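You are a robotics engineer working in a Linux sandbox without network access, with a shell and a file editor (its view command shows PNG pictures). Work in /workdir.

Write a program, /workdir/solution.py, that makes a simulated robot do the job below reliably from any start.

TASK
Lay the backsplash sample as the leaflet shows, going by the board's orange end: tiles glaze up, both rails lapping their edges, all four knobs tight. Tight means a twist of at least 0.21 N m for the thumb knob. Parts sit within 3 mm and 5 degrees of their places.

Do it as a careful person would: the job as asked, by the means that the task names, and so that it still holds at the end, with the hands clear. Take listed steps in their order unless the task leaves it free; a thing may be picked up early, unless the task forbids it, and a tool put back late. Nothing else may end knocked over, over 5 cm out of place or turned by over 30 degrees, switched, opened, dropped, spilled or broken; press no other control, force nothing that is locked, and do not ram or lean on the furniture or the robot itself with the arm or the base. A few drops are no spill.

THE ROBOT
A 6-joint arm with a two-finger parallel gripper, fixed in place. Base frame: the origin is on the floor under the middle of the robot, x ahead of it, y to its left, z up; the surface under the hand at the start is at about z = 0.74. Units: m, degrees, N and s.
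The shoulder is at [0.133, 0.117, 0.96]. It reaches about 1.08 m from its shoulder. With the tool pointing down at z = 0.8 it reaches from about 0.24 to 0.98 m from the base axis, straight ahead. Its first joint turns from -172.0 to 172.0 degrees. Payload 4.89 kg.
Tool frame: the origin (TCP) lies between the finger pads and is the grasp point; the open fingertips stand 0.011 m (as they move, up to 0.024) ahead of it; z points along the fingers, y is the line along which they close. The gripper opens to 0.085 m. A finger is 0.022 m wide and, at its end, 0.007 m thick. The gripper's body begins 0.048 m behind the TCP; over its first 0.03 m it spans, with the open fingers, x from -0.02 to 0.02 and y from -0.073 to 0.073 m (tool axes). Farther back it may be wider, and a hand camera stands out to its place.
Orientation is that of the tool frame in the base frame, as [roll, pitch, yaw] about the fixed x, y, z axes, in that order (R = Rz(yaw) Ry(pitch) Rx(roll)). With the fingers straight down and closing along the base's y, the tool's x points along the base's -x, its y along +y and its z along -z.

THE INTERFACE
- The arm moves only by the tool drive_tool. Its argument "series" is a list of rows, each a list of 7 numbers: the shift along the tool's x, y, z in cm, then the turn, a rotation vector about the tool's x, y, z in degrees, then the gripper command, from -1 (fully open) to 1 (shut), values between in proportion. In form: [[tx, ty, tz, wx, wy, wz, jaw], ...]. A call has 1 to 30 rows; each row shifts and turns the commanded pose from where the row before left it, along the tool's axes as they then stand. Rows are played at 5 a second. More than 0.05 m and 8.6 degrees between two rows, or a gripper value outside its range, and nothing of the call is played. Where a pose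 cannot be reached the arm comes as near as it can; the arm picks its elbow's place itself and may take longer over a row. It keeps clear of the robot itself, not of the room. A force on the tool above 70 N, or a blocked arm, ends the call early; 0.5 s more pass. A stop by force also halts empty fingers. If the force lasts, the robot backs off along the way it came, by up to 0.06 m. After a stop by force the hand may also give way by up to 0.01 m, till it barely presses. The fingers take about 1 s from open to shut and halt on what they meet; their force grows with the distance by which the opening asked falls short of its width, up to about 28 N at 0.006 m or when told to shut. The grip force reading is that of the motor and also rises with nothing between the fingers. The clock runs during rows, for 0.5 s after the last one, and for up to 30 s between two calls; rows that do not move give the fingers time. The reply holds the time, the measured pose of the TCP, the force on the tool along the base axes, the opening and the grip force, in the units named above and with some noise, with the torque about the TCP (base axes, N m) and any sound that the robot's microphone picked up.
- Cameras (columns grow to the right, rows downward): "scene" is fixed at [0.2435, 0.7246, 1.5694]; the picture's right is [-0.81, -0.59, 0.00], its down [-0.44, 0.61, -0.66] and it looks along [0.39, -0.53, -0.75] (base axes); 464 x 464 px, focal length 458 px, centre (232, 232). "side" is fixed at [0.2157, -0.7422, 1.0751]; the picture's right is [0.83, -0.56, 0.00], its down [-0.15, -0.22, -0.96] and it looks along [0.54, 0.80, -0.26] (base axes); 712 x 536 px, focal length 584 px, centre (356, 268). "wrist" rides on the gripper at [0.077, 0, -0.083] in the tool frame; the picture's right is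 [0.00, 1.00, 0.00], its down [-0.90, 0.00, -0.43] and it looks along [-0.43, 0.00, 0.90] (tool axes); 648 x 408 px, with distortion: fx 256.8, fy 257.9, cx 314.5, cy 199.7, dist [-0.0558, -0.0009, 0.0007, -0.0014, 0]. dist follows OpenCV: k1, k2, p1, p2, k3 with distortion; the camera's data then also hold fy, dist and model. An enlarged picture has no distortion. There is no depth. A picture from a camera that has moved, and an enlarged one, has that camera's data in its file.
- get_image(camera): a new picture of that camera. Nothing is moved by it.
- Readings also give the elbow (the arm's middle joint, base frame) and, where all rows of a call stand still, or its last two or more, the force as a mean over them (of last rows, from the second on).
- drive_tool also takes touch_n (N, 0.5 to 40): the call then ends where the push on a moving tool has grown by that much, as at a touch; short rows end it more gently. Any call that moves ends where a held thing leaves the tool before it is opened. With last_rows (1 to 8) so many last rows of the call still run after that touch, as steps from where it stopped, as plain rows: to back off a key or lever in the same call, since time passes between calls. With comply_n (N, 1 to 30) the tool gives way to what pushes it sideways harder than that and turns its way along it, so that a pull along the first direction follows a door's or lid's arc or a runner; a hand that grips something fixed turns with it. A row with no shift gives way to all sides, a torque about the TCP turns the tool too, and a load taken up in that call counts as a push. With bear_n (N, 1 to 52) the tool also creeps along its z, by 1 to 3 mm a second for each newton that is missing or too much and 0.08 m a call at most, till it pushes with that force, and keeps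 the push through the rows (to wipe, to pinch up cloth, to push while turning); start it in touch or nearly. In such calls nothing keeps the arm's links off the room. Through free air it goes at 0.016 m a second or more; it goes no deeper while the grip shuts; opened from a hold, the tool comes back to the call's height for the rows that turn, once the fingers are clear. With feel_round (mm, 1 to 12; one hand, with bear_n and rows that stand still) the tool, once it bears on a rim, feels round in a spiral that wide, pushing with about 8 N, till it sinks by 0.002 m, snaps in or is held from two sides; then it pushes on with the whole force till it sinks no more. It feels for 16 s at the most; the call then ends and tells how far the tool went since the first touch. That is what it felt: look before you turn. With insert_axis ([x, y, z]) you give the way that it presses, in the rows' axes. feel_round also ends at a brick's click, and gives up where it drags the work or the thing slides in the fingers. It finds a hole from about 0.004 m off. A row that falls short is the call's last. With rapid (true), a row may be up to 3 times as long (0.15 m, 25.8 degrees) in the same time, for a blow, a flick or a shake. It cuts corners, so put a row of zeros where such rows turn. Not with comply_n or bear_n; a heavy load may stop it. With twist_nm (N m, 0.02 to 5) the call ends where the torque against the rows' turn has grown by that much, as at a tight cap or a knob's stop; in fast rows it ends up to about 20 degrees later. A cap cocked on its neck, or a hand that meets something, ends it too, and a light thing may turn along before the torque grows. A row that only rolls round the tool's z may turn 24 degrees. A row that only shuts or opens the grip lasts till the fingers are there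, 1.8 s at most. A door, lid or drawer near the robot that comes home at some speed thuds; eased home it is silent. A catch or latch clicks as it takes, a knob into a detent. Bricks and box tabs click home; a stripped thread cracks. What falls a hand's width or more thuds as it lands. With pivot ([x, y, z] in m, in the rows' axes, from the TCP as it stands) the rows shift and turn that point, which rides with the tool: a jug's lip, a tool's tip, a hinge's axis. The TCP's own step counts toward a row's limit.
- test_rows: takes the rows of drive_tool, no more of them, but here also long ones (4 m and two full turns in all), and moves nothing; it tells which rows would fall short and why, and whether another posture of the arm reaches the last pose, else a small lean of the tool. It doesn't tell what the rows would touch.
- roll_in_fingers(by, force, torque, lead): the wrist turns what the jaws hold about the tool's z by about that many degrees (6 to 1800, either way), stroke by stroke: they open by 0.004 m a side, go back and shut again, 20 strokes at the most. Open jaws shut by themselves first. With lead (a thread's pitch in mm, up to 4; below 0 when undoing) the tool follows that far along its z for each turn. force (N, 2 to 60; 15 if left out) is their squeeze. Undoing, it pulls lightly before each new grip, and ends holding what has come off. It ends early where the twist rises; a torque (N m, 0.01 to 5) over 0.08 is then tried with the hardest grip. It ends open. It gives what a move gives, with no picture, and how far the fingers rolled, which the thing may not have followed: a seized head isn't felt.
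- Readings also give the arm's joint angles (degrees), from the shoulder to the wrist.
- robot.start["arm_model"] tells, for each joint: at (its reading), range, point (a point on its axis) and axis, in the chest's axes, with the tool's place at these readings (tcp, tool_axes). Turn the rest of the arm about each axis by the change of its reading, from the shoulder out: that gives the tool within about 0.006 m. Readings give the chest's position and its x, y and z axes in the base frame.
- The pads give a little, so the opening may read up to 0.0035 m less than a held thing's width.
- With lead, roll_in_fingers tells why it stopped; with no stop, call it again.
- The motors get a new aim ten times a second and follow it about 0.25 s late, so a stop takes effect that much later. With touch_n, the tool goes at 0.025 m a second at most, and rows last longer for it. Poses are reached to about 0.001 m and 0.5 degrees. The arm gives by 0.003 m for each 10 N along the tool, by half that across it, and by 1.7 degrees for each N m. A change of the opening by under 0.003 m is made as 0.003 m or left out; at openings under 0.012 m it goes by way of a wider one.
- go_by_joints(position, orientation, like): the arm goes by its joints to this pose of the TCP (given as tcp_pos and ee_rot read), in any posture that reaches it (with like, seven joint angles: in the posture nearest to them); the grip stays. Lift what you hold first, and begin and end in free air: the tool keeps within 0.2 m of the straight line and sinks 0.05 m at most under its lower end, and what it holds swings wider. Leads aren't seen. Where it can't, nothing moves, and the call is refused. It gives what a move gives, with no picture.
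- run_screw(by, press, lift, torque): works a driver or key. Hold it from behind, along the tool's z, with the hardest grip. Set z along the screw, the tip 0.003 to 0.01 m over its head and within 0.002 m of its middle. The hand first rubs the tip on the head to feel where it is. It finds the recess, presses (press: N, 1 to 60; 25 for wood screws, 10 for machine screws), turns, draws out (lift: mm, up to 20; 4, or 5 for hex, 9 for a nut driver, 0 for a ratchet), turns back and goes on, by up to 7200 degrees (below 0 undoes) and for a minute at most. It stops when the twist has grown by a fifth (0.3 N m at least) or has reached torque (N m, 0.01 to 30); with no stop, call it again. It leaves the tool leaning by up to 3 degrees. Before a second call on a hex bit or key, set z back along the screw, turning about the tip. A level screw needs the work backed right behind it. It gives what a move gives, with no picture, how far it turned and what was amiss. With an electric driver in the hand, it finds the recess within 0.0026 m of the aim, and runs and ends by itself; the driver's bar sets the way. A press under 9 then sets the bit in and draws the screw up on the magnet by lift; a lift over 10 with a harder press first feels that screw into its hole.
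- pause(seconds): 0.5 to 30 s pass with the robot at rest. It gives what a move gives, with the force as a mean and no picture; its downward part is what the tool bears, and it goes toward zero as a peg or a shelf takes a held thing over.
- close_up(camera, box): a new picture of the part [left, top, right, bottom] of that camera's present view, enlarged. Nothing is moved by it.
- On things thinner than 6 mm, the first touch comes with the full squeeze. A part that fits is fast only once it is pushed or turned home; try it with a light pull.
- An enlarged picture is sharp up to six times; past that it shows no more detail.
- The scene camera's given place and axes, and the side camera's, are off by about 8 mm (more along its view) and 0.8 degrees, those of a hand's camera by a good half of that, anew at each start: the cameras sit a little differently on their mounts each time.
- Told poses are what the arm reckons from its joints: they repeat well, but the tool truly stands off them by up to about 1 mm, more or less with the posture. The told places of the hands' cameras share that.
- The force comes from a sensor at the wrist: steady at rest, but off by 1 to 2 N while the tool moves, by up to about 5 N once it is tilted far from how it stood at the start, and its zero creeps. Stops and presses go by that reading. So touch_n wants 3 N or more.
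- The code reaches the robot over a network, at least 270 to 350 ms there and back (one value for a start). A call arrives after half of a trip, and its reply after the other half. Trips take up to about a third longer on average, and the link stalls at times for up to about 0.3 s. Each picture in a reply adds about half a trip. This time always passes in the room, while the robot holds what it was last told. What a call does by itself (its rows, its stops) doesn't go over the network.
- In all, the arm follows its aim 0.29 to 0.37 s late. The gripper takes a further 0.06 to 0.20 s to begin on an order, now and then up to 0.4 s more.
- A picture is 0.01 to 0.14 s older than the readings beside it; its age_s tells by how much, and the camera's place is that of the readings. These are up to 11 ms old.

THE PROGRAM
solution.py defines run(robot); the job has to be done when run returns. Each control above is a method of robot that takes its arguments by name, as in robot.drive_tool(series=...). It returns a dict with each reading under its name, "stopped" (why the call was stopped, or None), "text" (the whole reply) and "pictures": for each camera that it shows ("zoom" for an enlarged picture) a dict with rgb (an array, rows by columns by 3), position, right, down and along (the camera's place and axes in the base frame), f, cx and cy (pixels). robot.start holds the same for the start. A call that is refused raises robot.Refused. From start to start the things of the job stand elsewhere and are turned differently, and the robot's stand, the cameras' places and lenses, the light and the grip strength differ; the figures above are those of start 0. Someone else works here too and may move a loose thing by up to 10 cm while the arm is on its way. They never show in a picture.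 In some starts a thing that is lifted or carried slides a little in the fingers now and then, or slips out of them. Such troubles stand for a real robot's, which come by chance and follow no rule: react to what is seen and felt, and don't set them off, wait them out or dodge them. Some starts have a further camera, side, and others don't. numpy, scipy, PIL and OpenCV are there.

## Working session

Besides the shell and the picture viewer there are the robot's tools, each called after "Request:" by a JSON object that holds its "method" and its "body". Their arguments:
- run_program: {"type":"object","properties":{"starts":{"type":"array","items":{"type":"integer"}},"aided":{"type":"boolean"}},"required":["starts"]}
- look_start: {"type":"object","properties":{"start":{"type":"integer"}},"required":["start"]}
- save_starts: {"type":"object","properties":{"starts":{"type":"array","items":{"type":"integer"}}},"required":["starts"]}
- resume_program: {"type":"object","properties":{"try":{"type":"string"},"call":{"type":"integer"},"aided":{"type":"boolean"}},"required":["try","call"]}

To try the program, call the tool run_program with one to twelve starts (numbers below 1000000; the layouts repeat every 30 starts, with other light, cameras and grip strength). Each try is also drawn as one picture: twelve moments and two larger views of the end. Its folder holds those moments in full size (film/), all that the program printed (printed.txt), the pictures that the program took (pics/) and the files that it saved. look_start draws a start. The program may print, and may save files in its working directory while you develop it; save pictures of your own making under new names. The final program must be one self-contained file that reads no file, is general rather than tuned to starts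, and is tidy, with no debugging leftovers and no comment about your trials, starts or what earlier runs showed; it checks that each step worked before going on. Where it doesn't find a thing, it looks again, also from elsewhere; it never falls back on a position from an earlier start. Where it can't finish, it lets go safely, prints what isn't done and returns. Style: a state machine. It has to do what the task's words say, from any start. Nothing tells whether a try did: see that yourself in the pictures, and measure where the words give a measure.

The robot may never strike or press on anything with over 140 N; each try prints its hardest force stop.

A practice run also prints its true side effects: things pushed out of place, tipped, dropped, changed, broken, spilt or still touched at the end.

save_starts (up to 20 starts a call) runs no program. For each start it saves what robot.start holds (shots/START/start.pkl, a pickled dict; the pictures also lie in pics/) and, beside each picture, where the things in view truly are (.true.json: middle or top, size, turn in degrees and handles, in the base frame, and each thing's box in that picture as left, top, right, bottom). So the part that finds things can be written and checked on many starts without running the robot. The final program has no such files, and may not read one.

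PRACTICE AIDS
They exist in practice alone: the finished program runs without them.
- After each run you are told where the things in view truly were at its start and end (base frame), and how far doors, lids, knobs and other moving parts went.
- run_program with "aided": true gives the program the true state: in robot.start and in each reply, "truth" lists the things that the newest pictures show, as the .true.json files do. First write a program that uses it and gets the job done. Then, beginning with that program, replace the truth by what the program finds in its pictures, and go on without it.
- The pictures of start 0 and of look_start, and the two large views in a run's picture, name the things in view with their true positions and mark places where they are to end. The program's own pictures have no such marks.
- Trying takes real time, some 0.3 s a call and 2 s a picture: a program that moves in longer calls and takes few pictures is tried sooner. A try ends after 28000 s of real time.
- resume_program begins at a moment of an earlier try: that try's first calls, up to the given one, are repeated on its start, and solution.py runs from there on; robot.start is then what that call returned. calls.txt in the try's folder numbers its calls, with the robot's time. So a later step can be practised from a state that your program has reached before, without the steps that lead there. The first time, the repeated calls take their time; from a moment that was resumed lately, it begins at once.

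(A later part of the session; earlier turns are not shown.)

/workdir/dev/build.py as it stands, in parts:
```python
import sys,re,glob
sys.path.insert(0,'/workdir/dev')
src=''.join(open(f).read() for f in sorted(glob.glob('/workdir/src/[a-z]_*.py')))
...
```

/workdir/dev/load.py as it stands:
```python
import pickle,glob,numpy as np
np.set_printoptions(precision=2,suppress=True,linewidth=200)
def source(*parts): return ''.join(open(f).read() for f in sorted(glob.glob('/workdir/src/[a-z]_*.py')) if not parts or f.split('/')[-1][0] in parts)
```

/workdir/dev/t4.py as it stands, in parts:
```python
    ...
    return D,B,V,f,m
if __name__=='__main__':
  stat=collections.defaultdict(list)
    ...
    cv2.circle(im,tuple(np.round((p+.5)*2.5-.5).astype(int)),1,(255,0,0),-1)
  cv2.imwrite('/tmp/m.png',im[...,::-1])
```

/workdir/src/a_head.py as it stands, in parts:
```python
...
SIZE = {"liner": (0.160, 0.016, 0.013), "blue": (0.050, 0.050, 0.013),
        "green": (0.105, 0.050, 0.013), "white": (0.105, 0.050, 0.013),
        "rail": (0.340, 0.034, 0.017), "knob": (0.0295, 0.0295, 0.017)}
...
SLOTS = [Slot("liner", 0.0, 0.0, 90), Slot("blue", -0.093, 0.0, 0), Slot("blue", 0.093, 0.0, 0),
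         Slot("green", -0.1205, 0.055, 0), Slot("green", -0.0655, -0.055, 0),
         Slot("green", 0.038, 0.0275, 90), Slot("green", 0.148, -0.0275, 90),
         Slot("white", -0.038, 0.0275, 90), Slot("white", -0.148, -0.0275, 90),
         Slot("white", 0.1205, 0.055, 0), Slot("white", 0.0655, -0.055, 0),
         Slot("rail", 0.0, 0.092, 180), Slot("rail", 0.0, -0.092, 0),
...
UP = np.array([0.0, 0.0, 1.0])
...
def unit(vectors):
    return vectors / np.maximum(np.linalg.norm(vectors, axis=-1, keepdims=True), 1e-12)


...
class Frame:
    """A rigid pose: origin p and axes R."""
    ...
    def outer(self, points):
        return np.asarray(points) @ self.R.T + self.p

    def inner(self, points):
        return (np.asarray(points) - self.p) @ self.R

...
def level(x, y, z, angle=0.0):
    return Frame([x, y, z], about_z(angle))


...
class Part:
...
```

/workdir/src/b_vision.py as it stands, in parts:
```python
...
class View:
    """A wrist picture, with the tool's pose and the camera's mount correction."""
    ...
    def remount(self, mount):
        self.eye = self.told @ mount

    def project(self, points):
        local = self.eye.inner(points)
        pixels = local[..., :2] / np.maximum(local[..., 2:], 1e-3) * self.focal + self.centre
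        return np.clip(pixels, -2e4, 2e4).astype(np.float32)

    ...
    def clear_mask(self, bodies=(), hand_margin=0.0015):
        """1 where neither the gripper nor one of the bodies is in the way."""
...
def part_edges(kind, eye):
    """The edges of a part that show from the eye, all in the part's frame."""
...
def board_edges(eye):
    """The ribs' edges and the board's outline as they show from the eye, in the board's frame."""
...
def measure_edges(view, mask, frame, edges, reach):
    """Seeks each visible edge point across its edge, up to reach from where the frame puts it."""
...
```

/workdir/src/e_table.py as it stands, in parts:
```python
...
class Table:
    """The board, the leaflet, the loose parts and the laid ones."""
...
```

Request:
{"method": "run_program", "body": {"starts": [60,63,65,82]}}

```text
start 60: the program ran to its end; ended at 405 s after 195 calls; force stops 0; side effects: none; picture: runs/011_start60/film.png
truly, at the start (base frame, m): tile sample board middle [0.78, 0.091, 0.764], turned -84.0 degrees; black liner tile middle [0.619, 0.07, 0.746], turned 2.0 degrees; blue square tile middle [1.034, 0.387, 0.746], turned 115.0 degrees; green long tile middle [0.645, 0.433, 0.746], turned 1.0 degrees; green long tile middle [0.664, 0.563, 0.746], turned -102.0 degrees; white long tile middle [0.814, 0.455, 0.746], turned 17.0 degrees; white long tile middle [0.776, 0.569, 0.746], turned 97.0 degrees; blue square tile middle [0.887, -0.248, 0.746], turned -115.0 degrees; white long tile middle [0.647, -0.184, 0.746], turned 12.0 degrees; white long tile middle [0.634, -0.29, 0.746], turned 170.0 degrees; green long tile middle [0.785, -0.225, 0.746], turned 0.0 degrees; green long tile middle [0.829, -0.35, 0.746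], turned -158.0 degrees; edge rail middle [0.755, 0.354, 0.748], turned -177.0 degrees; edge rail middle [0.894, -0.165, 0.748], turned 1.0 degrees; thumb knob middle [0.614, 0.292, 0.748], turned -99.0 degrees; thumb knob middle [0.611, 0.209, 0.748], turned -170.0 degrees
truly, at the end (base frame, m): tile sample board middle [0.78, 0.091, 0.764], turned -83.0 degrees; black liner tile middle [0.782, 0.08, 0.766], turned -84.0 degrees; blue square tile middle [0.792, -0.012, 0.766], turned 97.0 degrees; green long tile middle [0.645, 0.433, 0.746], turned 1.0 degrees; green long tile middle [0.821, 0.207, 0.766], turned 97.0 degrees; white long tile middle [0.814, 0.455, 0.746], turned 17.0 degrees; white long tile middle [0.776, 0.569, 0.746], turned 97.0 degrees; blue square tile middle [0.769, 0.173, 0.766], turned -84.0 degrees; white long tile middle [0.647, -0.184, 0.746], turned 12.0 degrees; white long tile middle [0.634, -0.29, 0.746], turned 170.0 degrees; green long tile middle [0.785, -0.225, 0.746], turned 0.0 degrees; green long tile middle [0.829, -0.35, 0.746], turned -158.0 degrees; edge rail middle [0.755, 0.354, 0.748], turned -177.0 degrees; edge rail middle [0.894, -0.165, 0.748], turned 1.0 degrees; thumb knob middle [0.614, 0.292, 0.748], turned -99.0 degrees; thumb knob middle [0.611, 0.209, 0.748], turned -170.0 degrees
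find_board: the leaflet doesn't show
dev stop

start 63: the program ran to its end; ended at 320 s after 159 calls; force stops 0; side effects: none; picture: runs/011_start63/film.png
truly, at the start (base frame, m): tile sample board middle [0.699, 0.086, 0.764], turned 90.0 degrees; black liner tile middle [0.534, 0.157, 0.746], turned -20.0 degrees; blue square tile middle [0.955, 0.464, 0.746], turned 83.0 degrees; green long tile middle [0.523, 0.462, 0.746], turned -12.0 degrees; green long tile middle [0.569, 0.583, 0.746], turned 124.0 degrees; white long tile middle [0.682, 0.426, 0.746], turned 11.0 degrees; white long tile middle [0.704, 0.562, 0.746], turned 38.0 degrees; blue square tile middle [0.838, -0.274, 0.746], turned 145.0 degrees; white long tile middle [0.556, -0.254, 0.746], turned 8.0 degrees; white long tile middle [0.525, -0.41, 0.746], turned 79.0 degrees; green long tile middle [0.688, -0.263, 0.746], turned 24.0 degrees; green long tile middle [0.673, -0.392, 0.746], turned -176.0 degrees; edge rail middle [0.644, 0.352, 0.748], turned -178.0 degrees; edge rail middle [0.706, -0.15, 0.748], turned -1.0 degrees; thumb knob middle [0.544, 0.279, 0.748], turned -168.0 degrees; thumb knob middle [0.46, 0.214, 0.748], turned 122.0 degrees
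truly, at the end (base frame, m): tile sample board middle [0.699, 0.086, 0.764], turned 90.0 degrees; black liner tile middle [0.7, 0.097, 0.766], turned -90.0 degrees; blue square tile middle [0.955, 0.464, 0.746], turned 83.0 degrees; green long tile middle [0.523, 0.462, 0.746], turned -12.0 degrees; green long tile middle [0.569, 0.583, 0.746], turned 124.0 degrees; white long tile middle [0.682, 0.426, 0.746], turned 11.0 degrees; white long tile middle [0.704, 0.562, 0.746], turned 38.0 degrees; blue square tile middle [0.838, -0.274, 0.746], turned 145.0 degrees; white long tile middle [0.556, -0.254, 0.746], turned 8.0 degrees; white long tile middle [0.525, -0.41, 0.746], turned 79.0 degrees; green long tile middle [0.688, -0.263, 0.746], turned 24.0 degrees; green long tile middle [0.673, -0.392, 0.746], turned -176.0 degrees; edge rail middle [0.644, 0.352, 0.748], turned -178.0 degrees; edge rail middle [0.706, -0.15, 0.748], turned -1.0 degrees; thumb knob middle [0.544, 0.279, 0.748], turned -168.0 degrees; thumb knob middle [0.46, 0.214, 0.748], turned 122.0 degrees
check: the liner part doesn't show in its seat
inspect: the liner part isn't where it was seen
inspect: the liner part isn't where it was seen
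dev stop

start 65: the program ran to its end; ended at 619 s after 299 calls; force stops 0; side effects: none; picture: runs/011_start65/film.png
truly, at the start (base frame, m): tile sample board middle [0.855, 0.055, 0.764], turned -92.0 degrees; black liner tile middle [0.673, 0.001, 0.746], turned -19.0 degrees; blue square tile middle [1.0, 0.398, 0.746], turned 12.0 degrees; green long tile middle [0.693, 0.409, 0.746], turned 159.0 degrees; green long tile middle [0.738, 0.509, 0.746], turned -12.0 degrees; white long tile middle [0.896, 0.387, 0.746], turned 11.0 degrees; white long tile middle [0.919, 0.505, 0.746], turned 67.0 degrees; blue square tile middle [0.981, -0.323, 0.746], turned -7.0 degrees; white long tile middle [0.711, -0.275, 0.746], turned -16.0 degrees; white long tile middle [0.707, -0.456, 0.746], turned 121.0 degrees; green long tile middle [0.895, -0.283, 0.746], turned -90.0 degrees; green long tile middle [0.874, -0.423, 0.746], turned 39.0 degrees; edge rail middle [0.805, 0.295, 0.748], turned -180.0 degrees; edge rail middle [0.805, -0.194, 0.748], turned 0.0 degrees; thumb knob middle [0.697, 0.201, 0.748], turned -106.0 degrees; thumb knob middle [0.609, 0.196, 0.748], turned -151.0 degrees
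truly, at the end (base frame, m): tile sample board middle [0.852, 0.054, 0.764], turned -91.0 degrees; black liner tile middle [0.852, 0.044, 0.766], turned -91.0 degrees; blue square tile middle [0.85, -0.049, 0.766], turned -1.0 degrees; green long tile middle [0.693, 0.409, 0.746], turned 159.0 degrees; green long tile middle [0.91, 0.164, 0.766], turned -91.0 degrees; white long tile middle [0.63, 0.534, 0.746], turned 90.0 degrees; white long tile middle [0.919, 0.505, 0.746], turned 67.0 degrees; blue square tile middle [0.853, 0.137, 0.766], turned -1.0 degrees; white long tile middle [0.711, -0.275, 0.746], turned -16.0 degrees; white long tile middle [0.707, -0.456, 0.746], turned 121.0 degrees; green long tile middle [0.825, -0.304, 0.746], turned -90.0 degrees; green long tile middle [0.874, -0.423, 0.746], turned 39.0 degrees; edge rail middle [0.805, 0.295, 0.748], turned -180.0 degrees; edge rail middle [0.805, -0.194, 0.748], turned 0.0 degrees; thumb knob middle [0.697, 0.201, 0.748], turned -106.0 degrees; thumb knob middle [0.609, 0.196, 0.748], turned -151.0 degrees
drag: the blue part isn't felt in its place
dev stop

start 82: the program ran to its end; ended at 446 s after 195 calls; force stops 0; side effects: splash tile is still touched; picture: runs/011_start82/film.png
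truly, at the start (base frame, m): tile sample board middle [0.878, 0.139, 0.764], turned -92.0 degrees; black liner tile middle [0.677, 0.164, 0.746], turned -1.0 degrees; blue square tile middle [0.962, 0.516, 0.746], turned -75.0 degrees; green long tile middle [0.679, 0.5, 0.746], turned -173.0 degrees; green long tile middle [0.684, 0.645, 0.746], turned -35.0 degrees; white long tile middle [0.829, 0.473, 0.746], turned 4.0 degrees; white long tile middle [0.816, 0.61, 0.746], turned 157.0 degrees; blue square tile middle [0.957, -0.183, 0.746], turned 120.0 degrees; white long tile middle [0.704, -0.205, 0.746], turned -170.0 degrees; white long tile middle [0.731, -0.373, 0.746], turned 165.0 degrees; green long tile middle [0.835, -0.164, 0.746], turned -1.0 degrees; green long tile middle [0.959, -0.293, 0.746], turned 87.0 degrees; edge rail middle [0.807, 0.399, 0.748], turned 178.0 degrees; edge rail middle [0.805, -0.094, 0.748], turned 0.0 degrees; thumb knob middle [0.641, 0.34, 0.748], turned -88.0 degrees; thumb knob middle [0.628, 0.253, 0.748], turned -126.0 degrees
truly, at the end (base frame, m): tile sample board middle [0.845, 0.139, 0.764], turned -84.0 degrees; black liner tile middle [0.847, 0.128, 0.766], turned -84.0 degrees; blue square tile middle [0.962, 0.516, 0.746], turned -75.0 degrees; green long tile middle [0.679, 0.5, 0.746], turned -173.0 degrees; green long tile middle [0.684, 0.645, 0.746], turned -35.0 degrees; white long tile middle [0.829, 0.473, 0.746], turned 4.0 degrees; white long tile middle [0.816, 0.61, 0.746], turned 157.0 degrees; blue square tile middle [0.957, -0.183, 0.746], turned 120.0 degrees; white long tile middle [0.704, -0.205, 0.746], turned -170.0 degrees; white long tile middle [0.731, -0.373, 0.746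], turned 165.0 degrees; green long tile middle [0.835, -0.164, 0.746], turned -1.0 degrees; green long tile middle [0.959, -0.293, 0.746], turned 87.0 degrees; edge rail middle [0.807, 0.399, 0.748], turned 178.0 degrees; edge rail middle [0.805, -0.094, 0.748], turned 0.0 degrees; thumb knob middle [0.641, 0.34, 0.748], turned -88.0 degrees; thumb knob middle [0.628, 0.253, 0.748], turned -126.0 degrees
drag: the blue part isn't felt in its place
drag: the blue part isn't felt in its place
drag: the blue part isn't felt in its place
dev stop
```

```bash
cd /workdir && cut -c1-210 runs/011_start60/log.txt | head -130
```

```text
    0.0 survey 0 liner call 0
   31.8 find_board 0 liner call 18
   31.8 TROUBLE find_board the leaflet doesn't show
   31.8 recover 0 liner call 18
   31.8 survey 0 liner call 18
   64.8 find_board 0 liner call 36
   64.8     cpu 3.5
   64.8 calibrate 0 liner call 36
   90.0     mount sup 0.99 [0.7806, 0.0807, 0.76] -83.54 [2.1, -0.2, 0.8] [-0.12, -0.06, 0.07]
  103.0     feel 0.3 xy [0.4, 0.4] F [0.1, -0.5, 0.3] T [0.1, 0.0, 0.0]
  103.0     mount sup 0.99 [0.7806, 0.0807, 0.7603] -83.54 [2.1, -0.1, 0.5] [-0.12, -0.06, 0.07]
  103.0 map_parts 0 liner call 50
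  103.0     loose [('blue', [0.888, -0.248, 0.753], 65), ('white', [0.816, 0.456, 0.753], 17), ('white', [0.648, -0.184, 0.753], 12), ('white', [0.632, -0.292, 0.753], 169), ('blue', [1.036, 0.388, 0.753], 20),
  103.0 choose 0 liner call 50
  103.0     plan liner [0.62, 0.07, 0.753] 0.004 (0, 0.0, 0.006) None []
  103.0 inspect 0 liner call 50
  112.1     fit best liner v [21] sup 0.75 d [-0.22, 0.6, 0.0] [0.0, -0.0, -0.19] at [0.6194, 0.0698, 0.7533] 92.0
  112.1     fit knob v [21] sup 0.95 d [0.0, 0.7, 0.0] [-0.0, -0.0, 0.0] at [0.566, 0.0367, 0.7573] 0.0
  112.1     fit knob v [21] sup 0.98 d [-0.62, 0.95, -0.0] [0.0, 0.0, 0.0] at [0.6114, -0.0631, 0.7573] 0.0
  112.1 choose 0 liner call 53
  112.1     plan liner [0.619, 0.07, 0.753] 0.004 (0, 0.0, 0.006) None []
  112.1 pick 0 liner call 53
  118.8     fit liner v [22] sup 0.82 d [0.28, -1.24, 0.0] [0.0, -0.0, 0.27] at [0.6206, 0.0701, 0.7533] 92.3
  121.8     settle [-0.01, 0.16, -0.78] max 0.28
  125.8     picked liner Grasp(turn=0, lead=0.0, depth=0.006) w 0.016 [-0.0, 0.0, 18.2]
  125.8 align 0 liner call 59
  130.7     fit liner v [23] sup 0.93 d [0.11, 0.57, -0.0] [0.0, -0.0, 0.2] at [0.7801, 0.0807, 0.8087] 6.8
  130.7     fit board v [23] sup 0.99 d [-0.08, -0.06, -0.0] [0.0, -0.0, 0.01] at [0.7805, 0.0808, 0.7603] -83.5
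  133.8     settle [-0.14, -0.14, -0.08] max 0.28
  133.8     fit liner v [24] sup 1.00 d [-0.19, 0.26, 0.0] [0.0, -0.0, -0.27] at [0.7802, 0.0809, 0.78] 6.1
  138.9     settle [-0.06, -0.1, 0.52] max 0.34
  138.9     fit liner v [25] sup 1.00 d [-0.53, 0.04, 0.0] [-0.0, -0.0, -0.12] at [0.78, 0.0807, 0.7806] 6.5
  142.3     settle [-0.1, 0.18, 0.42] max 0.26
  142.3     fit liner v [26] sup 1.00 d [-0.42, -0.03, 0.0] [-0.0, -0.0, 0.1] at [0.78, 0.0809, 0.7805] 6.6
  153.4     settle [-0.11, -0.09, 0.42] max 0.32
  153.4 lower 0 liner call 77
  157.6     feel 0.4 xy [0.3, 0.1] F [-0.5, -0.3, 0.8] T [0.07, -0.07, 0.0]
  160.8 check 0 liner call 81
  164.7     fit liner v [27] sup 0.85 d [-0.83, 0.41, 0.0] [-0.0, -0.0, -0.3] at [0.7797, 0.0811, 0.7733] 6.2
  175.6     feel 0.1 xy [0.6, -0.0] F [-0.7, -0.4, 0.0] T [0.06, -0.11, -0.01]
  175.6 choose 0 liner call 89
  175.6     plan blue [0.888, -0.248, 0.753] 0.000 (270, 0.0, 0.006) None []
  175.6 inspect 1 blue call 89
  181.7     fit best blue v [28] sup 0.75 d [-0.79, -0.29, 0.0] [0.0, -0.0, 0.4] at [0.8879, -0.2488, 0.7533] 65.4
  181.7     fit green v [28] sup 1.00 d [1.08, -0.96, 0.0] [-0.0, -0.0, -2.32] at [0.7851, -0.2249, 0.7533] 0.1
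  181.7     fit green v [28] sup 1.00 d [0.44, -2.98, 0.0] [0.0, 0.0, 0.33] at [0.8295, -0.3506, 0.7533] 21.8
  181.7     fit rail v [28] sup 1.00 d [-0.0, -1.04, 0.0] [0.0, 0.0, 0.07] at [0.896, -0.165, 0.7573] 0.8
  181.7 choose 1 blue call 92
  181.7     plan blue [0.888, -0.249, 0.753] 0.000 (270, 0.0, 0.006) None []
  181.7 pick 1 blue call 92
  185.6     fit blue v [29] sup 0.75 d [0.16, -0.43, 0.0] [0.0, 0.0, -0.09] at [0.8884, -0.2489, 0.7533] 65.3
  199.7     settle [-0.29, -0.64, 0.14] max 0.75
  204.4     picked blue Grasp(turn=270, lead=0.0, depth=0.006) w 0.05 [-0.0, 0.0, 14.8]
  204.4 align 1 blue call 105
  210.5     fit blue v [30] sup 1.00 d [-0.07, 2.02, -0.0] [0.0, 0.0, 0.27] at [0.7677, 0.1725, 0.8094] 96.5
  210.5     fit board v [30] sup 0.99 d [0.22, 0.18, 0.0] [0.0, -0.0, -0.02] at [0.7807, 0.0806, 0.7603] -83.5
  218.2     settle [0.08, 0.03, 0.24] max 0.11
  218.2     fit blue v [31] sup 1.00 d [0.31, -0.05, -0.0] [0.0, 0.0, 0.05] at [0.7704, 0.1734, 0.7803] 96.5
  218.2 lower 1 blue call 112
  222.9     feel 0.0 xy [-0.1, 0.0] F [-0.6, 0.1, 0.6] T [0.0, -0.08, 0.01]
  225.7 check 1 blue call 116
  229.4     fit blue v [32] sup 0.75 d [-0.2, -0.58, -0.0] [-0.0, 0.0, -0.29] at [0.7697, 0.1732, 0.7733] -83.8
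  242.4     feel 0.2 xy [0.6, 0.1] F [0.0, -0.5, 0.2] T [0.07, -0.01, -0.01]
  242.4 choose 1 blue call 124
  242.4     plan blue [1.036, 0.388, 0.753] 0.218 (0, 0.0, 0.006) [-129.0, -108.0, 0.0] []
  242.4 inspect 2 blue call 124
  249.7     fit best blue v [33] sup 1.00 d [-0.95, -0.5, 0.0] [0.0, -0.0, 4.66] at [1.0353, 0.3872, 0.7533] 24.7
  249.7 choose 2 blue call 127
  249.7     plan blue [1.035, 0.387, 0.753] 0.234 (0, 0.0, 0.006) [-118.0, -141.0, 0.0] []
  249.7 drag 2 blue call 127
  249.7     tip pose [1.027, 0.378, 0.78] yaw -138 lean [15.0, -39.0] shift [-118.3, -141.0, 0.0]
  266.9     feel -0.28 xy [0.4, -0.8] F [2.5, 0.0, 3.8] T [-0.08, 0.56, 0.05]
  278.9 choose 2 blue call 135
  278.9     plan blue [0.917, 0.246, 0.753] 0.000 (0, 0.0, 0.006) None []
  278.9 inspect 2 blue call 135
  288.2     fit best blue v [34] sup 0.75 d [1.37, -0.07, 0.0] [-0.0, 0.0, -4.01] at [0.9183, 0.2468, 0.7533] 20.6
  288.2 choose 2 blue call 138
  288.2     plan blue [0.918, 0.247, 0.753] 0.000 (0, 0.0, 0.006) None []
  288.2 pick 2 blue call 138
  292.3     fit blue v [35] sup 0.75 d [0.89, 0.15, 0.0] [-0.0, 0.0, -0.07] at [0.9191, 0.2472, 0.7533] 20.6
  297.0     settle [0.34, -0.03, -0.06] max 0.50
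  301.7     picked blue Grasp(turn=0, lead=0.0, depth=0.006) w 0.05 [-0.0, 0.0, 14.8]
  301.7 align 2 blue call 145
  306.4     fit blue v [36] sup 1.00 d [-2.42, 0.5, -0.0] [-0.0, 0.0, 0.02] at [0.7883, -0.0113, 0.8063] 6.4
  306.4     fit board v [36] sup 1.00 d [-0.19, -0.15, 0.0] [0.0, -0.0, 0.03] at [0.7806, 0.0808, 0.7603] -83.5
  317.1     settle [0.09, 0.27, -0.25] max 0.32
  317.1     fit blue v [37] sup 1.00 d [0.04, -0.19, -0.0] [0.0, 0.0, -0.01] at [0.7912, -0.0115, 0.7798] 6.4
  317.1 lower 2 blue call 154
  321.7     feel -0.1 xy [-0.2, -0.2] F [0.5, -0.1, 0.3] T [0.06, 0.09, 0.01]
  324.6 check 2 blue call 158
  328.5     fit blue v [38] sup 0.75 d [0.33, 1.35, -0.0] [-0.0, 0.0, 0.26] at [0.7924, -0.0118, 0.7733] -83.3
  342.0     feel 0.2 xy [-0.1, -0.6] F [0.1, -0.6, 0.1] T [0.09, 0.01, 0.0]
  342.0 choose 2 blue call 166
  342.0     plan green [0.664, 0.564, 0.753] 0.008 (0, -0.012, 0.006) None []
  342.0 inspect 3 green call 166
  349.5     fit best green v [39] sup 1.00 d [-0.47, -0.99, 0.0] [0.0, -0.0, -0.14] at [0.6649, 0.5633, 0.7533] 78.4
  349.5 choose 3 green call 169
  349.5     plan green [0.665, 0.563, 0.753] 0.008 (0, -0.012, 0.006) None []
  349.5 pick 3 green call 169
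  354.5     fit green v [40] sup 1.00 d [0.19, 0.64, 0.0] [-0.0, 0.0, 0.05] at [0.6643, 0.5637, 0.7533] 78.5
  357.7     settle [-0.17, -0.11, -0.26] max 0.29
  362.4     picked green Grasp(turn=0, lead=-0.012, depth=0.006) w 0.05 [12.0, 0.0, 14.7]
  362.4 align 3 green call 175
  369.2     fit green v [41] sup 1.00 d [0.19, 0.48, -0.0] [0.0, 0.0, 0.08] at [0.8238, 0.2074, 0.807] -83.2
  369.2     fit board v [41] sup 0.99 d [0.11, 0.4, -0.0] [0.0, 0.0, -0.0] at [0.781, 0.0807, 0.7603] -83.5
  383.0     settle [0.13, -0.29, -0.21] max 0.42
  383.0     fit green v [42] sup 1.00 d [-0.41, 0.12, -0.0] [-0.0, 0.0, -0.18] at [0.8223, 0.2068, 0.78] -83.8
  383.0 lower 3 green call 186
  385.0 check 3 green call 187
  391.2     fit green v [43] sup 0.82 d [-0.59, -0.7, 0.0] [0.0, 0.0, 0.32] at [0.8213, 0.2072, 0.7733] -83.2
  404.4     feel 0.1 xy [0.2, 0.4] F [0.5, -0.8, 0.3] T [0.11, 0.06, 0.01]
  404.4 END laid 4 tight 0 board [0.781, 0.0807, 0.7603]
```

```bash
cd /workdir && grep -v "^ *[0-9.]* choose" runs/011_start63/log.txt | cut -c1-170 | sed -n 14,60p; echo; grep -B9 TROUBLE runs/011_start82/log.txt | cut -c1-170 | head -24; grep -B7 TROUBLE runs/011_start65/log.txt | cut -c1-170
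```

```text
   80.6     plan liner [0.535, 0.157, 0.753] 0.003 (0, 0.0, 0.006) None []
   80.6 pick 0 liner call 35
   86.5     fit liner v [14] sup 0.98 d [-0.42, 1.64, 0.0] [0.0, -0.0, 0.22] at [0.5336, 0.1574, 0.753] 69.7
   94.5     settle [0.08, -0.05, 0.12] max 0.27
   98.5     picked liner Grasp(turn=0, lead=0.0, depth=0.006) w 0.016 [-0.0, 0.0, 17.9]
   98.5 align 0 liner call 44
  102.8     fit liner v [15] sup 0.80 d [-0.5, -0.23, -0.0] [-0.0, -0.0, -0.01] at [0.6984, 0.0957, 0.8089] -0.5
  102.8     fit board v [15] sup 0.99 d [0.07, 0.1, -0.0] [0.0, 0.0, 0.01] at [0.6988, 0.0964, 0.76] 89.4
  114.2     settle [-0.12, 0.11, -0.08] max 0.38
  114.2     fit liner v [16] sup 0.99 d [-0.7, -0.14, 0.0] [0.0, 0.0, 0.01] at [0.6979, 0.0964, 0.78] -0.4
  129.0     settle [0.09, 0.12, 0.21] max 0.38
  129.0     fit liner v [17] sup 0.99 d [-0.65, 0.14, 0.0] [0.0, 0.0, 0.03] at [0.6982, 0.0967, 0.7803] -0.4
  146.8     settle [-0.04, 0.03, 0.01] max 0.48
  146.8     fit liner v [18] sup 0.98 d [-0.39, 0.04, 0.0] [0.0, 0.0, -0.04] at [0.6983, 0.0965, 0.7801] -0.3
  161.4     settle [-0.27, -0.1, 0.53] max 0.43
  161.4 lower 0 liner call 84
  164.9     feel 2.9 xy [0.3, 0.0] F [0.4, -0.6, 0.8] T [0.06, -0.03, 0.0]
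  168.1 check 0 liner call 88
  172.1     fit liner v [19] sup 0.54 d [0.77, -0.42, 0.0] [0.0, 0.0, 0.24] at [0.698, 0.0968, 0.773] 179.7
  183.0     feel 2.2 xy [-0.3, -0.0] F [-3.8, -0.1, 9.0] T [-0.03, 0.01, 0.0]
  183.0     tip pose [0.712, 0.096, 0.797] yaw -0 lean [-0.0, 0.0] shift [2.5, -1.4, -0.0]
  191.2     feel -0.3 xy [0.3, -0.1] F [0.0, -0.6, 0.8] T [0.06, 0.02, 0.0]
  194.6 check 0 liner call 102
  198.8     fit liner v [20] sup 0.49 d [0.8, 0.28, 0.0] [-0.0, 0.0, -0.02] at [0.698, 0.0961, 0.773] 179.4
  198.8 TROUBLE check the liner part doesn't show in its seat
  198.8 recover 0 liner call 105
  198.8 survey 0 liner call 105
  231.4 find_board 0 liner call 122
  231.4     fit board v [21, 22, 23, 24, 25, 26, 27, 28] sup 0.36 d [0.74, -1.94, 0.0] [-0.0, -0.0, -0.04] at [0.7007, 0.0971, 0.76] 89.4
  231.4 measure_board 0 liner call 122
  242.0     fit board v [29, 30] sup 0.94 d [-1.19, -0.84, -0.0] [0.0, 0.0, 0.46] at [0.6988, 0.0963, 0.76] 89.5
  242.0     fit board v [29, 30] sup 0.94 d [0.0, -0.0, -0.0] [0.0, 0.0, 0.0] at [0.6988, 0.0963, 0.76] 89.5
  242.0 map_parts 0 liner call 126
  242.0     loose [('white', [0.68, 0.428, 0.753], 12), ('white', [0.524, -0.412, 0.753], 79), ('white', [0.556, -0.252, 0.753], 7), ('white', [0.704, 0.564, 0.753], 38),
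  242.0     cpu 3.2
  242.0     plan liner [0.7, 0.096, 0.776] 0.000 (180, 0.0, 0.006) None []
  242.0 inspect 0 liner call 126
  248.7     fit best liner v [31] sup 0.73 d [2.19, -0.05, -0.0] [-0.0, -0.0, -0.2] at [0.6978, 0.0961, 0.776] 179.5
  258.6     fit best liner v [31, 32, 33] sup 0.68 d [2.15, -0.52, -4.09] [-0.53, 2.8, -0.58] at [0.6979, 0.0965, 0.7719] 179.1
  258.6 TROUBLE inspect the liner part isn't where it was seen
  258.6 recover 0 liner call 132
  258.6 survey 0 liner call 132
  292.2 find_board 0 liner call 149
  292.2     fit board v [34, 35, 36, 37, 38, 39, 40, 41] sup 0.38 d [1.05, -1.7, 0.0] [-0.0, -0.0, -0.03] at [0.7005, 0.0973, 0.76] 89.4
  292.2 measure_board 0 liner call 149
  303.6     fit board v [42, 43] sup 0.99 d [-1.1, -2.7, -0.0] [0.0, -0.0, -0.55] at [0.6989, 0.0964, 0.76] 89.4
  303.6     fit board v [42, 43] sup 0.99 d [0.0, -0.0, -0.0] [0.0, -0.0, -0.0] at [0.6989, 0.0964, 0.76] 89.4

  267.3     fit best blue v [38] sup 0.55 d [2.25, -0.8, -0.0] [0.0, 0.0, 0.14] at [0.9584, -0.1836, 0.7527] 30.1
  277.4     fit best blue v [38, 39, 40] sup 0.90 d [1.29, -0.19, 1.3] [2.64, 2.09, 0.09] at [0.9572, -0.1835, 0.754] 30.1
  277.4     fit green v [38, 39, 40] sup 0.57 d [-1.46, 0.95, 0.0] [-0.0, -0.0, -1.02] at [0.8345, -0.1631, 0.7527] -1.0
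  277.4     fit green v [38, 39, 40] sup 0.89 d [-1.13, 0.32, 0.0] [0.0, -0.0, 1.35] at [0.9596, -0.2931, 0.7527] 87.1
  277.4 choose 1 blue call 124
  277.4     plan blue [0.957, -0.184, 0.754] 0.076 (0, 0.0, 0.006) [-15.0, 18.0, 0.0] []
  277.4 drag 1 blue call 124
  277.4     tip pose [0.954, -0.18, 0.778] yaw 30 lean [0.0, 0.0] shift [-15.4, 18.4, 0.0]
  291.4     feel None xy [-0.2, 0.2] F [-0.2, -0.6, 2.4] T [0.11, 0.0, 0.03]
  291.4 TROUBLE drag the blue part isn't felt in its place
--
  344.8     fit best blue v [51] sup 0.68 d [2.24, -0.58, -0.0] [0.0, 0.0, 0.94] at [0.9582, -0.1834, 0.7527] 30.9
  354.6     fit best blue v [51, 52, 53] sup 0.83 d [1.45, 0.01, 1.74] [1.58, 3.61, 0.42] at [0.9573, -0.1833, 0.7544] 30.5
  354.6     fit green v [51, 52, 53] sup 0.47 d [-1.5, 1.06, 0.0] [0.0, -0.0, -1.53] at [0.8345, -0.1629, 0.7527] -1.5
  354.6     fit green v [51, 52, 53] sup 0.84 d [-1.47, 0.23, -0.0] [0.0, -0.0, 1.36] at [0.9597, -0.2935, 0.7527] 87.1
  354.6 choose 1 blue call 157
  354.6     plan blue [0.957, -0.183, 0.754] 0.076 (0, 0.0, 0.006) [-23.0, 8.0, 0.0] []
  354.6 drag 1 blue call 157
  354.6     tip pose [0.953, -0.182, 0.779] yaw 30 lean [0.0, 0.0] shift [-22.6, 8.2, 0.0]
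  369.0     feel None xy [0.3, 0.5] F [0.3, -0.5, 0.3] T [0.08, 0.06, 0.02]
  369.0 TROUBLE drag the blue part isn't felt in its place
--
  431.8     fit best blue v [64, 65, 66] sup 0.83 d [1.46, 0.1, 1.36] [1.82, 2.78, 0.32] at [0.9572, -0.1832, 0.7541] 30.4
  431.8     fit rail v [64, 65, 66] sup 1.00 d [-3.37, -1.77, -0.0] [0.0, 0.0, -0.06] at [0.8046, -0.0938, 0.7567] -0.1
  240.0 inspect 1 blue call 117
  245.8     fit best blue v [32] sup 1.00 d [-0.07, 0.35, -0.0] [-0.0, 0.0, -0.13] at [0.9811, -0.3233, 0.7531] -7.2
  245.8 choose 1 blue call 120
  245.8     plan blue [0.981, -0.323, 0.753] 0.131 (0, 0.0, 0.006) [-69.0, 40.0, 0.0] []
  245.8 drag 1 blue call 120
  245.8     tip pose [0.979, -0.322, 0.779] yaw -19 lean [-7.0, -19.0] shift [-69.3, 40.0, 0.0]
  258.5     feel None xy [-0.5, 0.5] F [0.9, -1.0, 1.0] T [0.15, 0.16, 0.05]
  258.5 TROUBLE drag the blue part isn't felt in its place
```

```bash
cd /workdir && cat > dev/v.py <<'E'
import sys; sys.path.insert(0,'/workdir/dev')
from load import *
import re
exec(source())
def F(x): return None if x is None else Frame(*x)
def view(run,n):
    d=pickle.load(open(glob.glob(f'/workdir/runs/{run}')[0]+'/views/%03d.pkl'%n,'rb'))
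    v=View.__new__(View); v.rgb=cv2.imdecode(d['jpg'],1).astype('f4'); v.told=F(d['told']); v.focal=d['focal']; v.centre=d['centre']; v.tool=F(d['tool']); v.opening=d['opening']; v.remount(F(d['mount'])); v.d=d; v.n=n
    return v
def table_of(v):
    d=v.d; T=Table(); T.z=d['z']; T.board=F(d['board']); T.leaflet=F(d['leaflet']); T.outline=d['outline']; T.laid=[SLOTS[i] for i in d['laid']]; T.loose=[Part(k,F(f)) for k,f in d['loose']]; return T
def logged(run):
    out=[]
    for l in open(glob.glob(f'/workdir/runs/{run}')[0]+'/log.txt'):
        m=re.search(r'fit (best )?(\w+) v (\[.*?\]) sup (\S+) .* at (\[.*?\]) (\S+)',l)
        if m: out.append((m[2],eval(m[3]),float(m[4]),level(*eval(m[5]),float(m[6])),bool(m[1])))
    return out
def draw(v,f,kind,sc=1.,covers=(),crop=None):
    e=board_edges(f.inner(v.eye.p)) if kind=='board' else part_edges(kind,f.inner(v.eye.p))
    im=cv2.resize(v.rgb.astype('u1'),None,fx=sc,fy=sc,interpolation=cv2.INTER_CUBIC)
    P,A,O,_,W=measure_edges(v,v.clear_mask(covers),f,e,.0012)
    if len(P):
      for p,o,w in zip(v.project(P),O,W): cv2.circle(im,tuple(np.round((p+.5)*sc-.5).astype(int)),1,(255,255,0) if w>.1 and abs(o)<.0006 else (255,0,0),-1)
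    if crop:
        c=(v.project(f.p)*sc).astype(int); x0=int(np.clip(c[0]-crop[0]//2,0,im.shape[1]-crop[0])); y0=int(np.clip(c[1]-crop[1]//2,0,im.shape[0]-crop[1])); im=im[y0:y0+crop[1],x0:x0+crop[0]].copy()
    cv2.putText(im,f'{v.n} {kind}',(4,14),0,.5,(0,255,255),1)
    return im
def sheet(ims,cols,out='/tmp/m.png'):
    h=max(i.shape[0] for i in ims); w=max(i.shape[1] for i in ims); M=np.zeros((h*((len(ims)+cols-1)//cols),w*cols,3),'u1')
    for k,i in enumerate(ims): M[k//cols*h:k//cols*h+i.shape[0],k%cols*w:k%cols*w+i.shape[1]]=i
    cv2.imwrite(out,M[...,::-1])
if __name__=='__main__':
    # v.py cols scale cropw croph run:n[:kind] ...
    cols,sc,cw,ch=int(sys.argv[1]),float(sys.argv[2]),int(sys.argv[3]),int(sys.argv[4]); ims=[]
    for a in sys.argv[5:]:
        run,ns,*k=a.split(':')
        for n in map(int,ns.split(',')):
            v=view(run,n); c=[x for x in logged(run) if n in x[1] and (not k or x[0]==k[0])]
            ims.append(draw(v,c[0][3],c[0][0],sc,crop=(cw,ch) if cw else None) if c else cv2.resize(v.rgb.astype('u1'),None,fx=sc,fy=sc))
    sheet(ims,cols)
E
python dev/v.py 4 1.5 400 560 011_start63:14,16,19 011_start60:21,28,29,30 011_start82:38
```

```text
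(no output)
```

View /tmp/m.png

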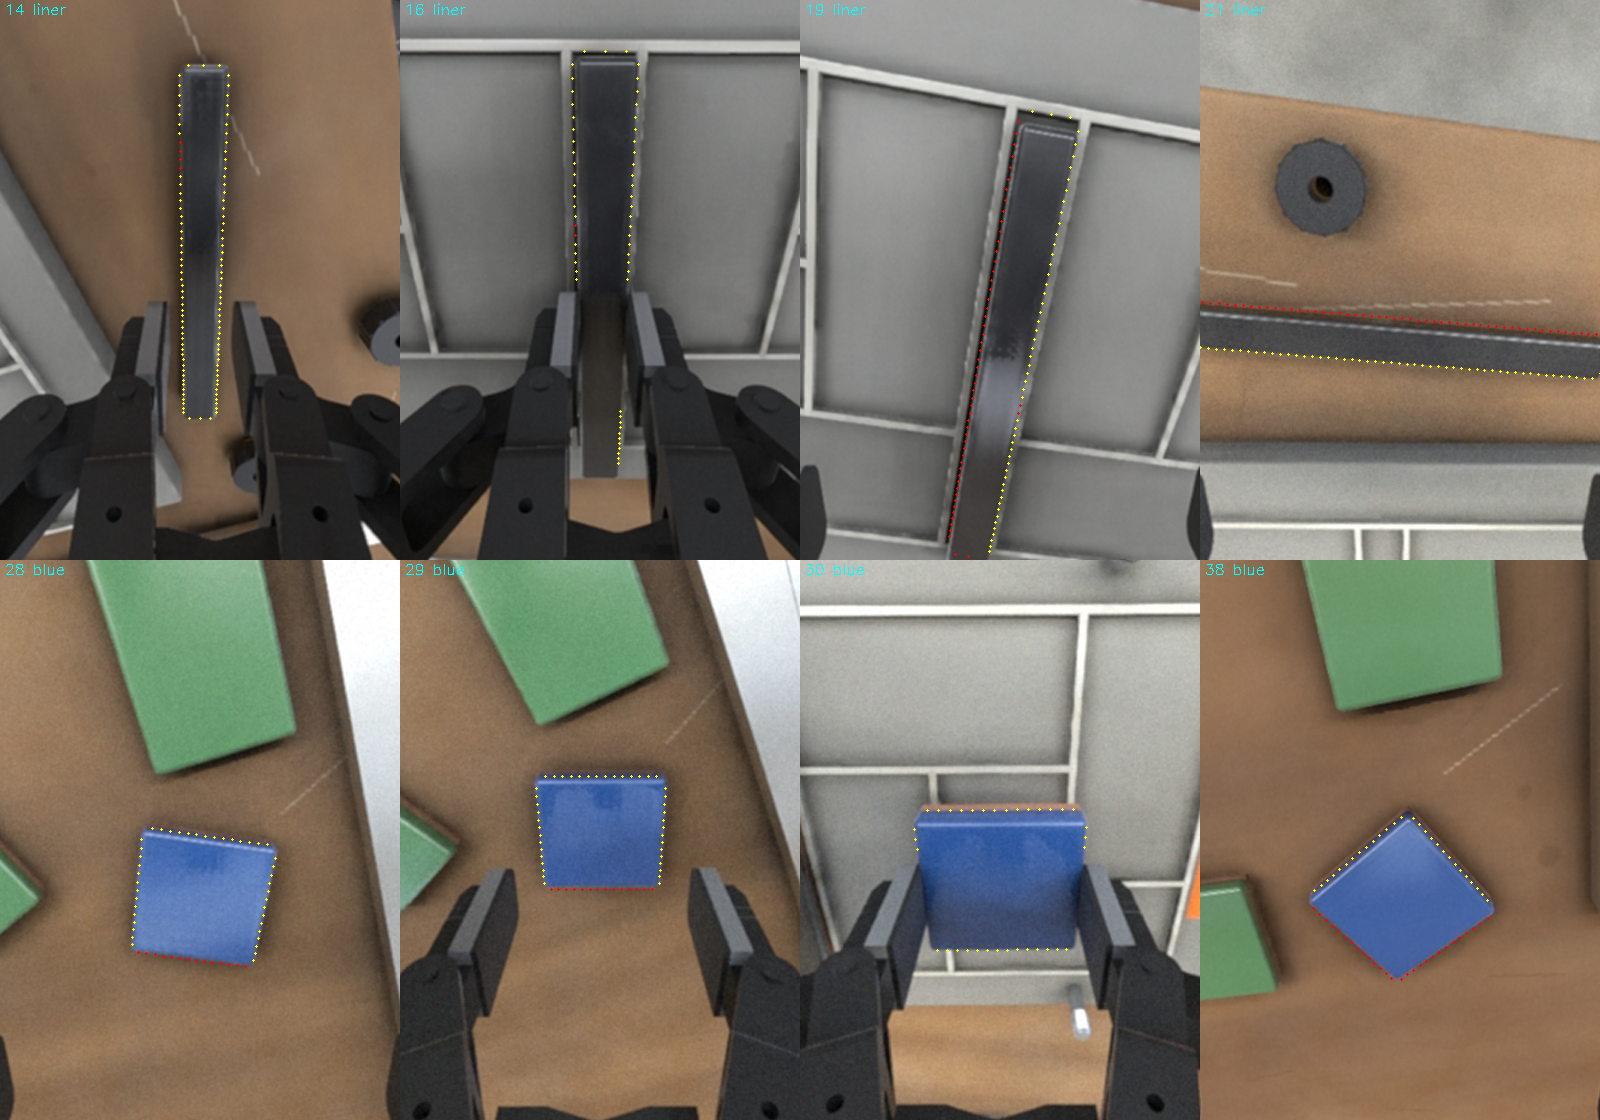

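```bash
cd /workdir && cat > dev/t8.py <<'E'
import sys; sys.path.insert(0,'dev')
from v import *
ims=[]
for run,n in (('011_start60',21),('011_start60',22),('011_start60',29),('011_start60',30),('011_start60',33),('011_start60',39),('011_start60',41),('011_start82',38)):
    v=view(run,n); k,_,_,f,_=[x for x in logged(run) if n in x[1]][0]
    L,W,H=SIZE[k]; eye=f.inner(v.eye.p); row=[]
    for ax,sg in((0,1),(0,-1),(1,1),(1,-1)):
        o=np.zeros(3); o[ax]=sg; a=np.cross(UP,o); c=o*(L if ax==0 else W)/2
        ac=unit(np.cross(a,c-eye)); ac*=np.sign(ac@o)
        P=c+np.linspace(-.005,.005,60)[:,None,None]*a+np.linspace(-.007,.011,360)[None,:,None]*ac-(0.03*np.array([1,0,0])*np.sign(-eye[0]) if k=='liner' and ax==1 else 0)
        im=cv2.remap(v.rgb,v.project(f.outer(P)),None,cv2.INTER_CUBIC); im=np.clip((np.clip(im,0,255)/255)**.7*255,0,255).astype('u1')
        im=np.vstack([im,np.zeros((16,360,3),'u1')])
        for z,col in((0,(255,255,0)),(-.008,(0,255,0)),(-.013,(255,0,0))):
            q=c+z*UP; d=unit(c-eye); t=((q-eye)@ac)/((q-eye)@d)*np.linalg.norm(c-eye); x=int((t+.007)/.018*360); cv2.line(im,(x,56),(x,70),col,1)
        cv2.putText(im,f'{n} {k} {(eye-c)@o/eye[2]:.2f}',(0,73),0,.4,(255,255,255)); row.append(im)
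    ims+=row
sheet(ims,4)
E
python dev/t8.py
```

```text
(no output)
```

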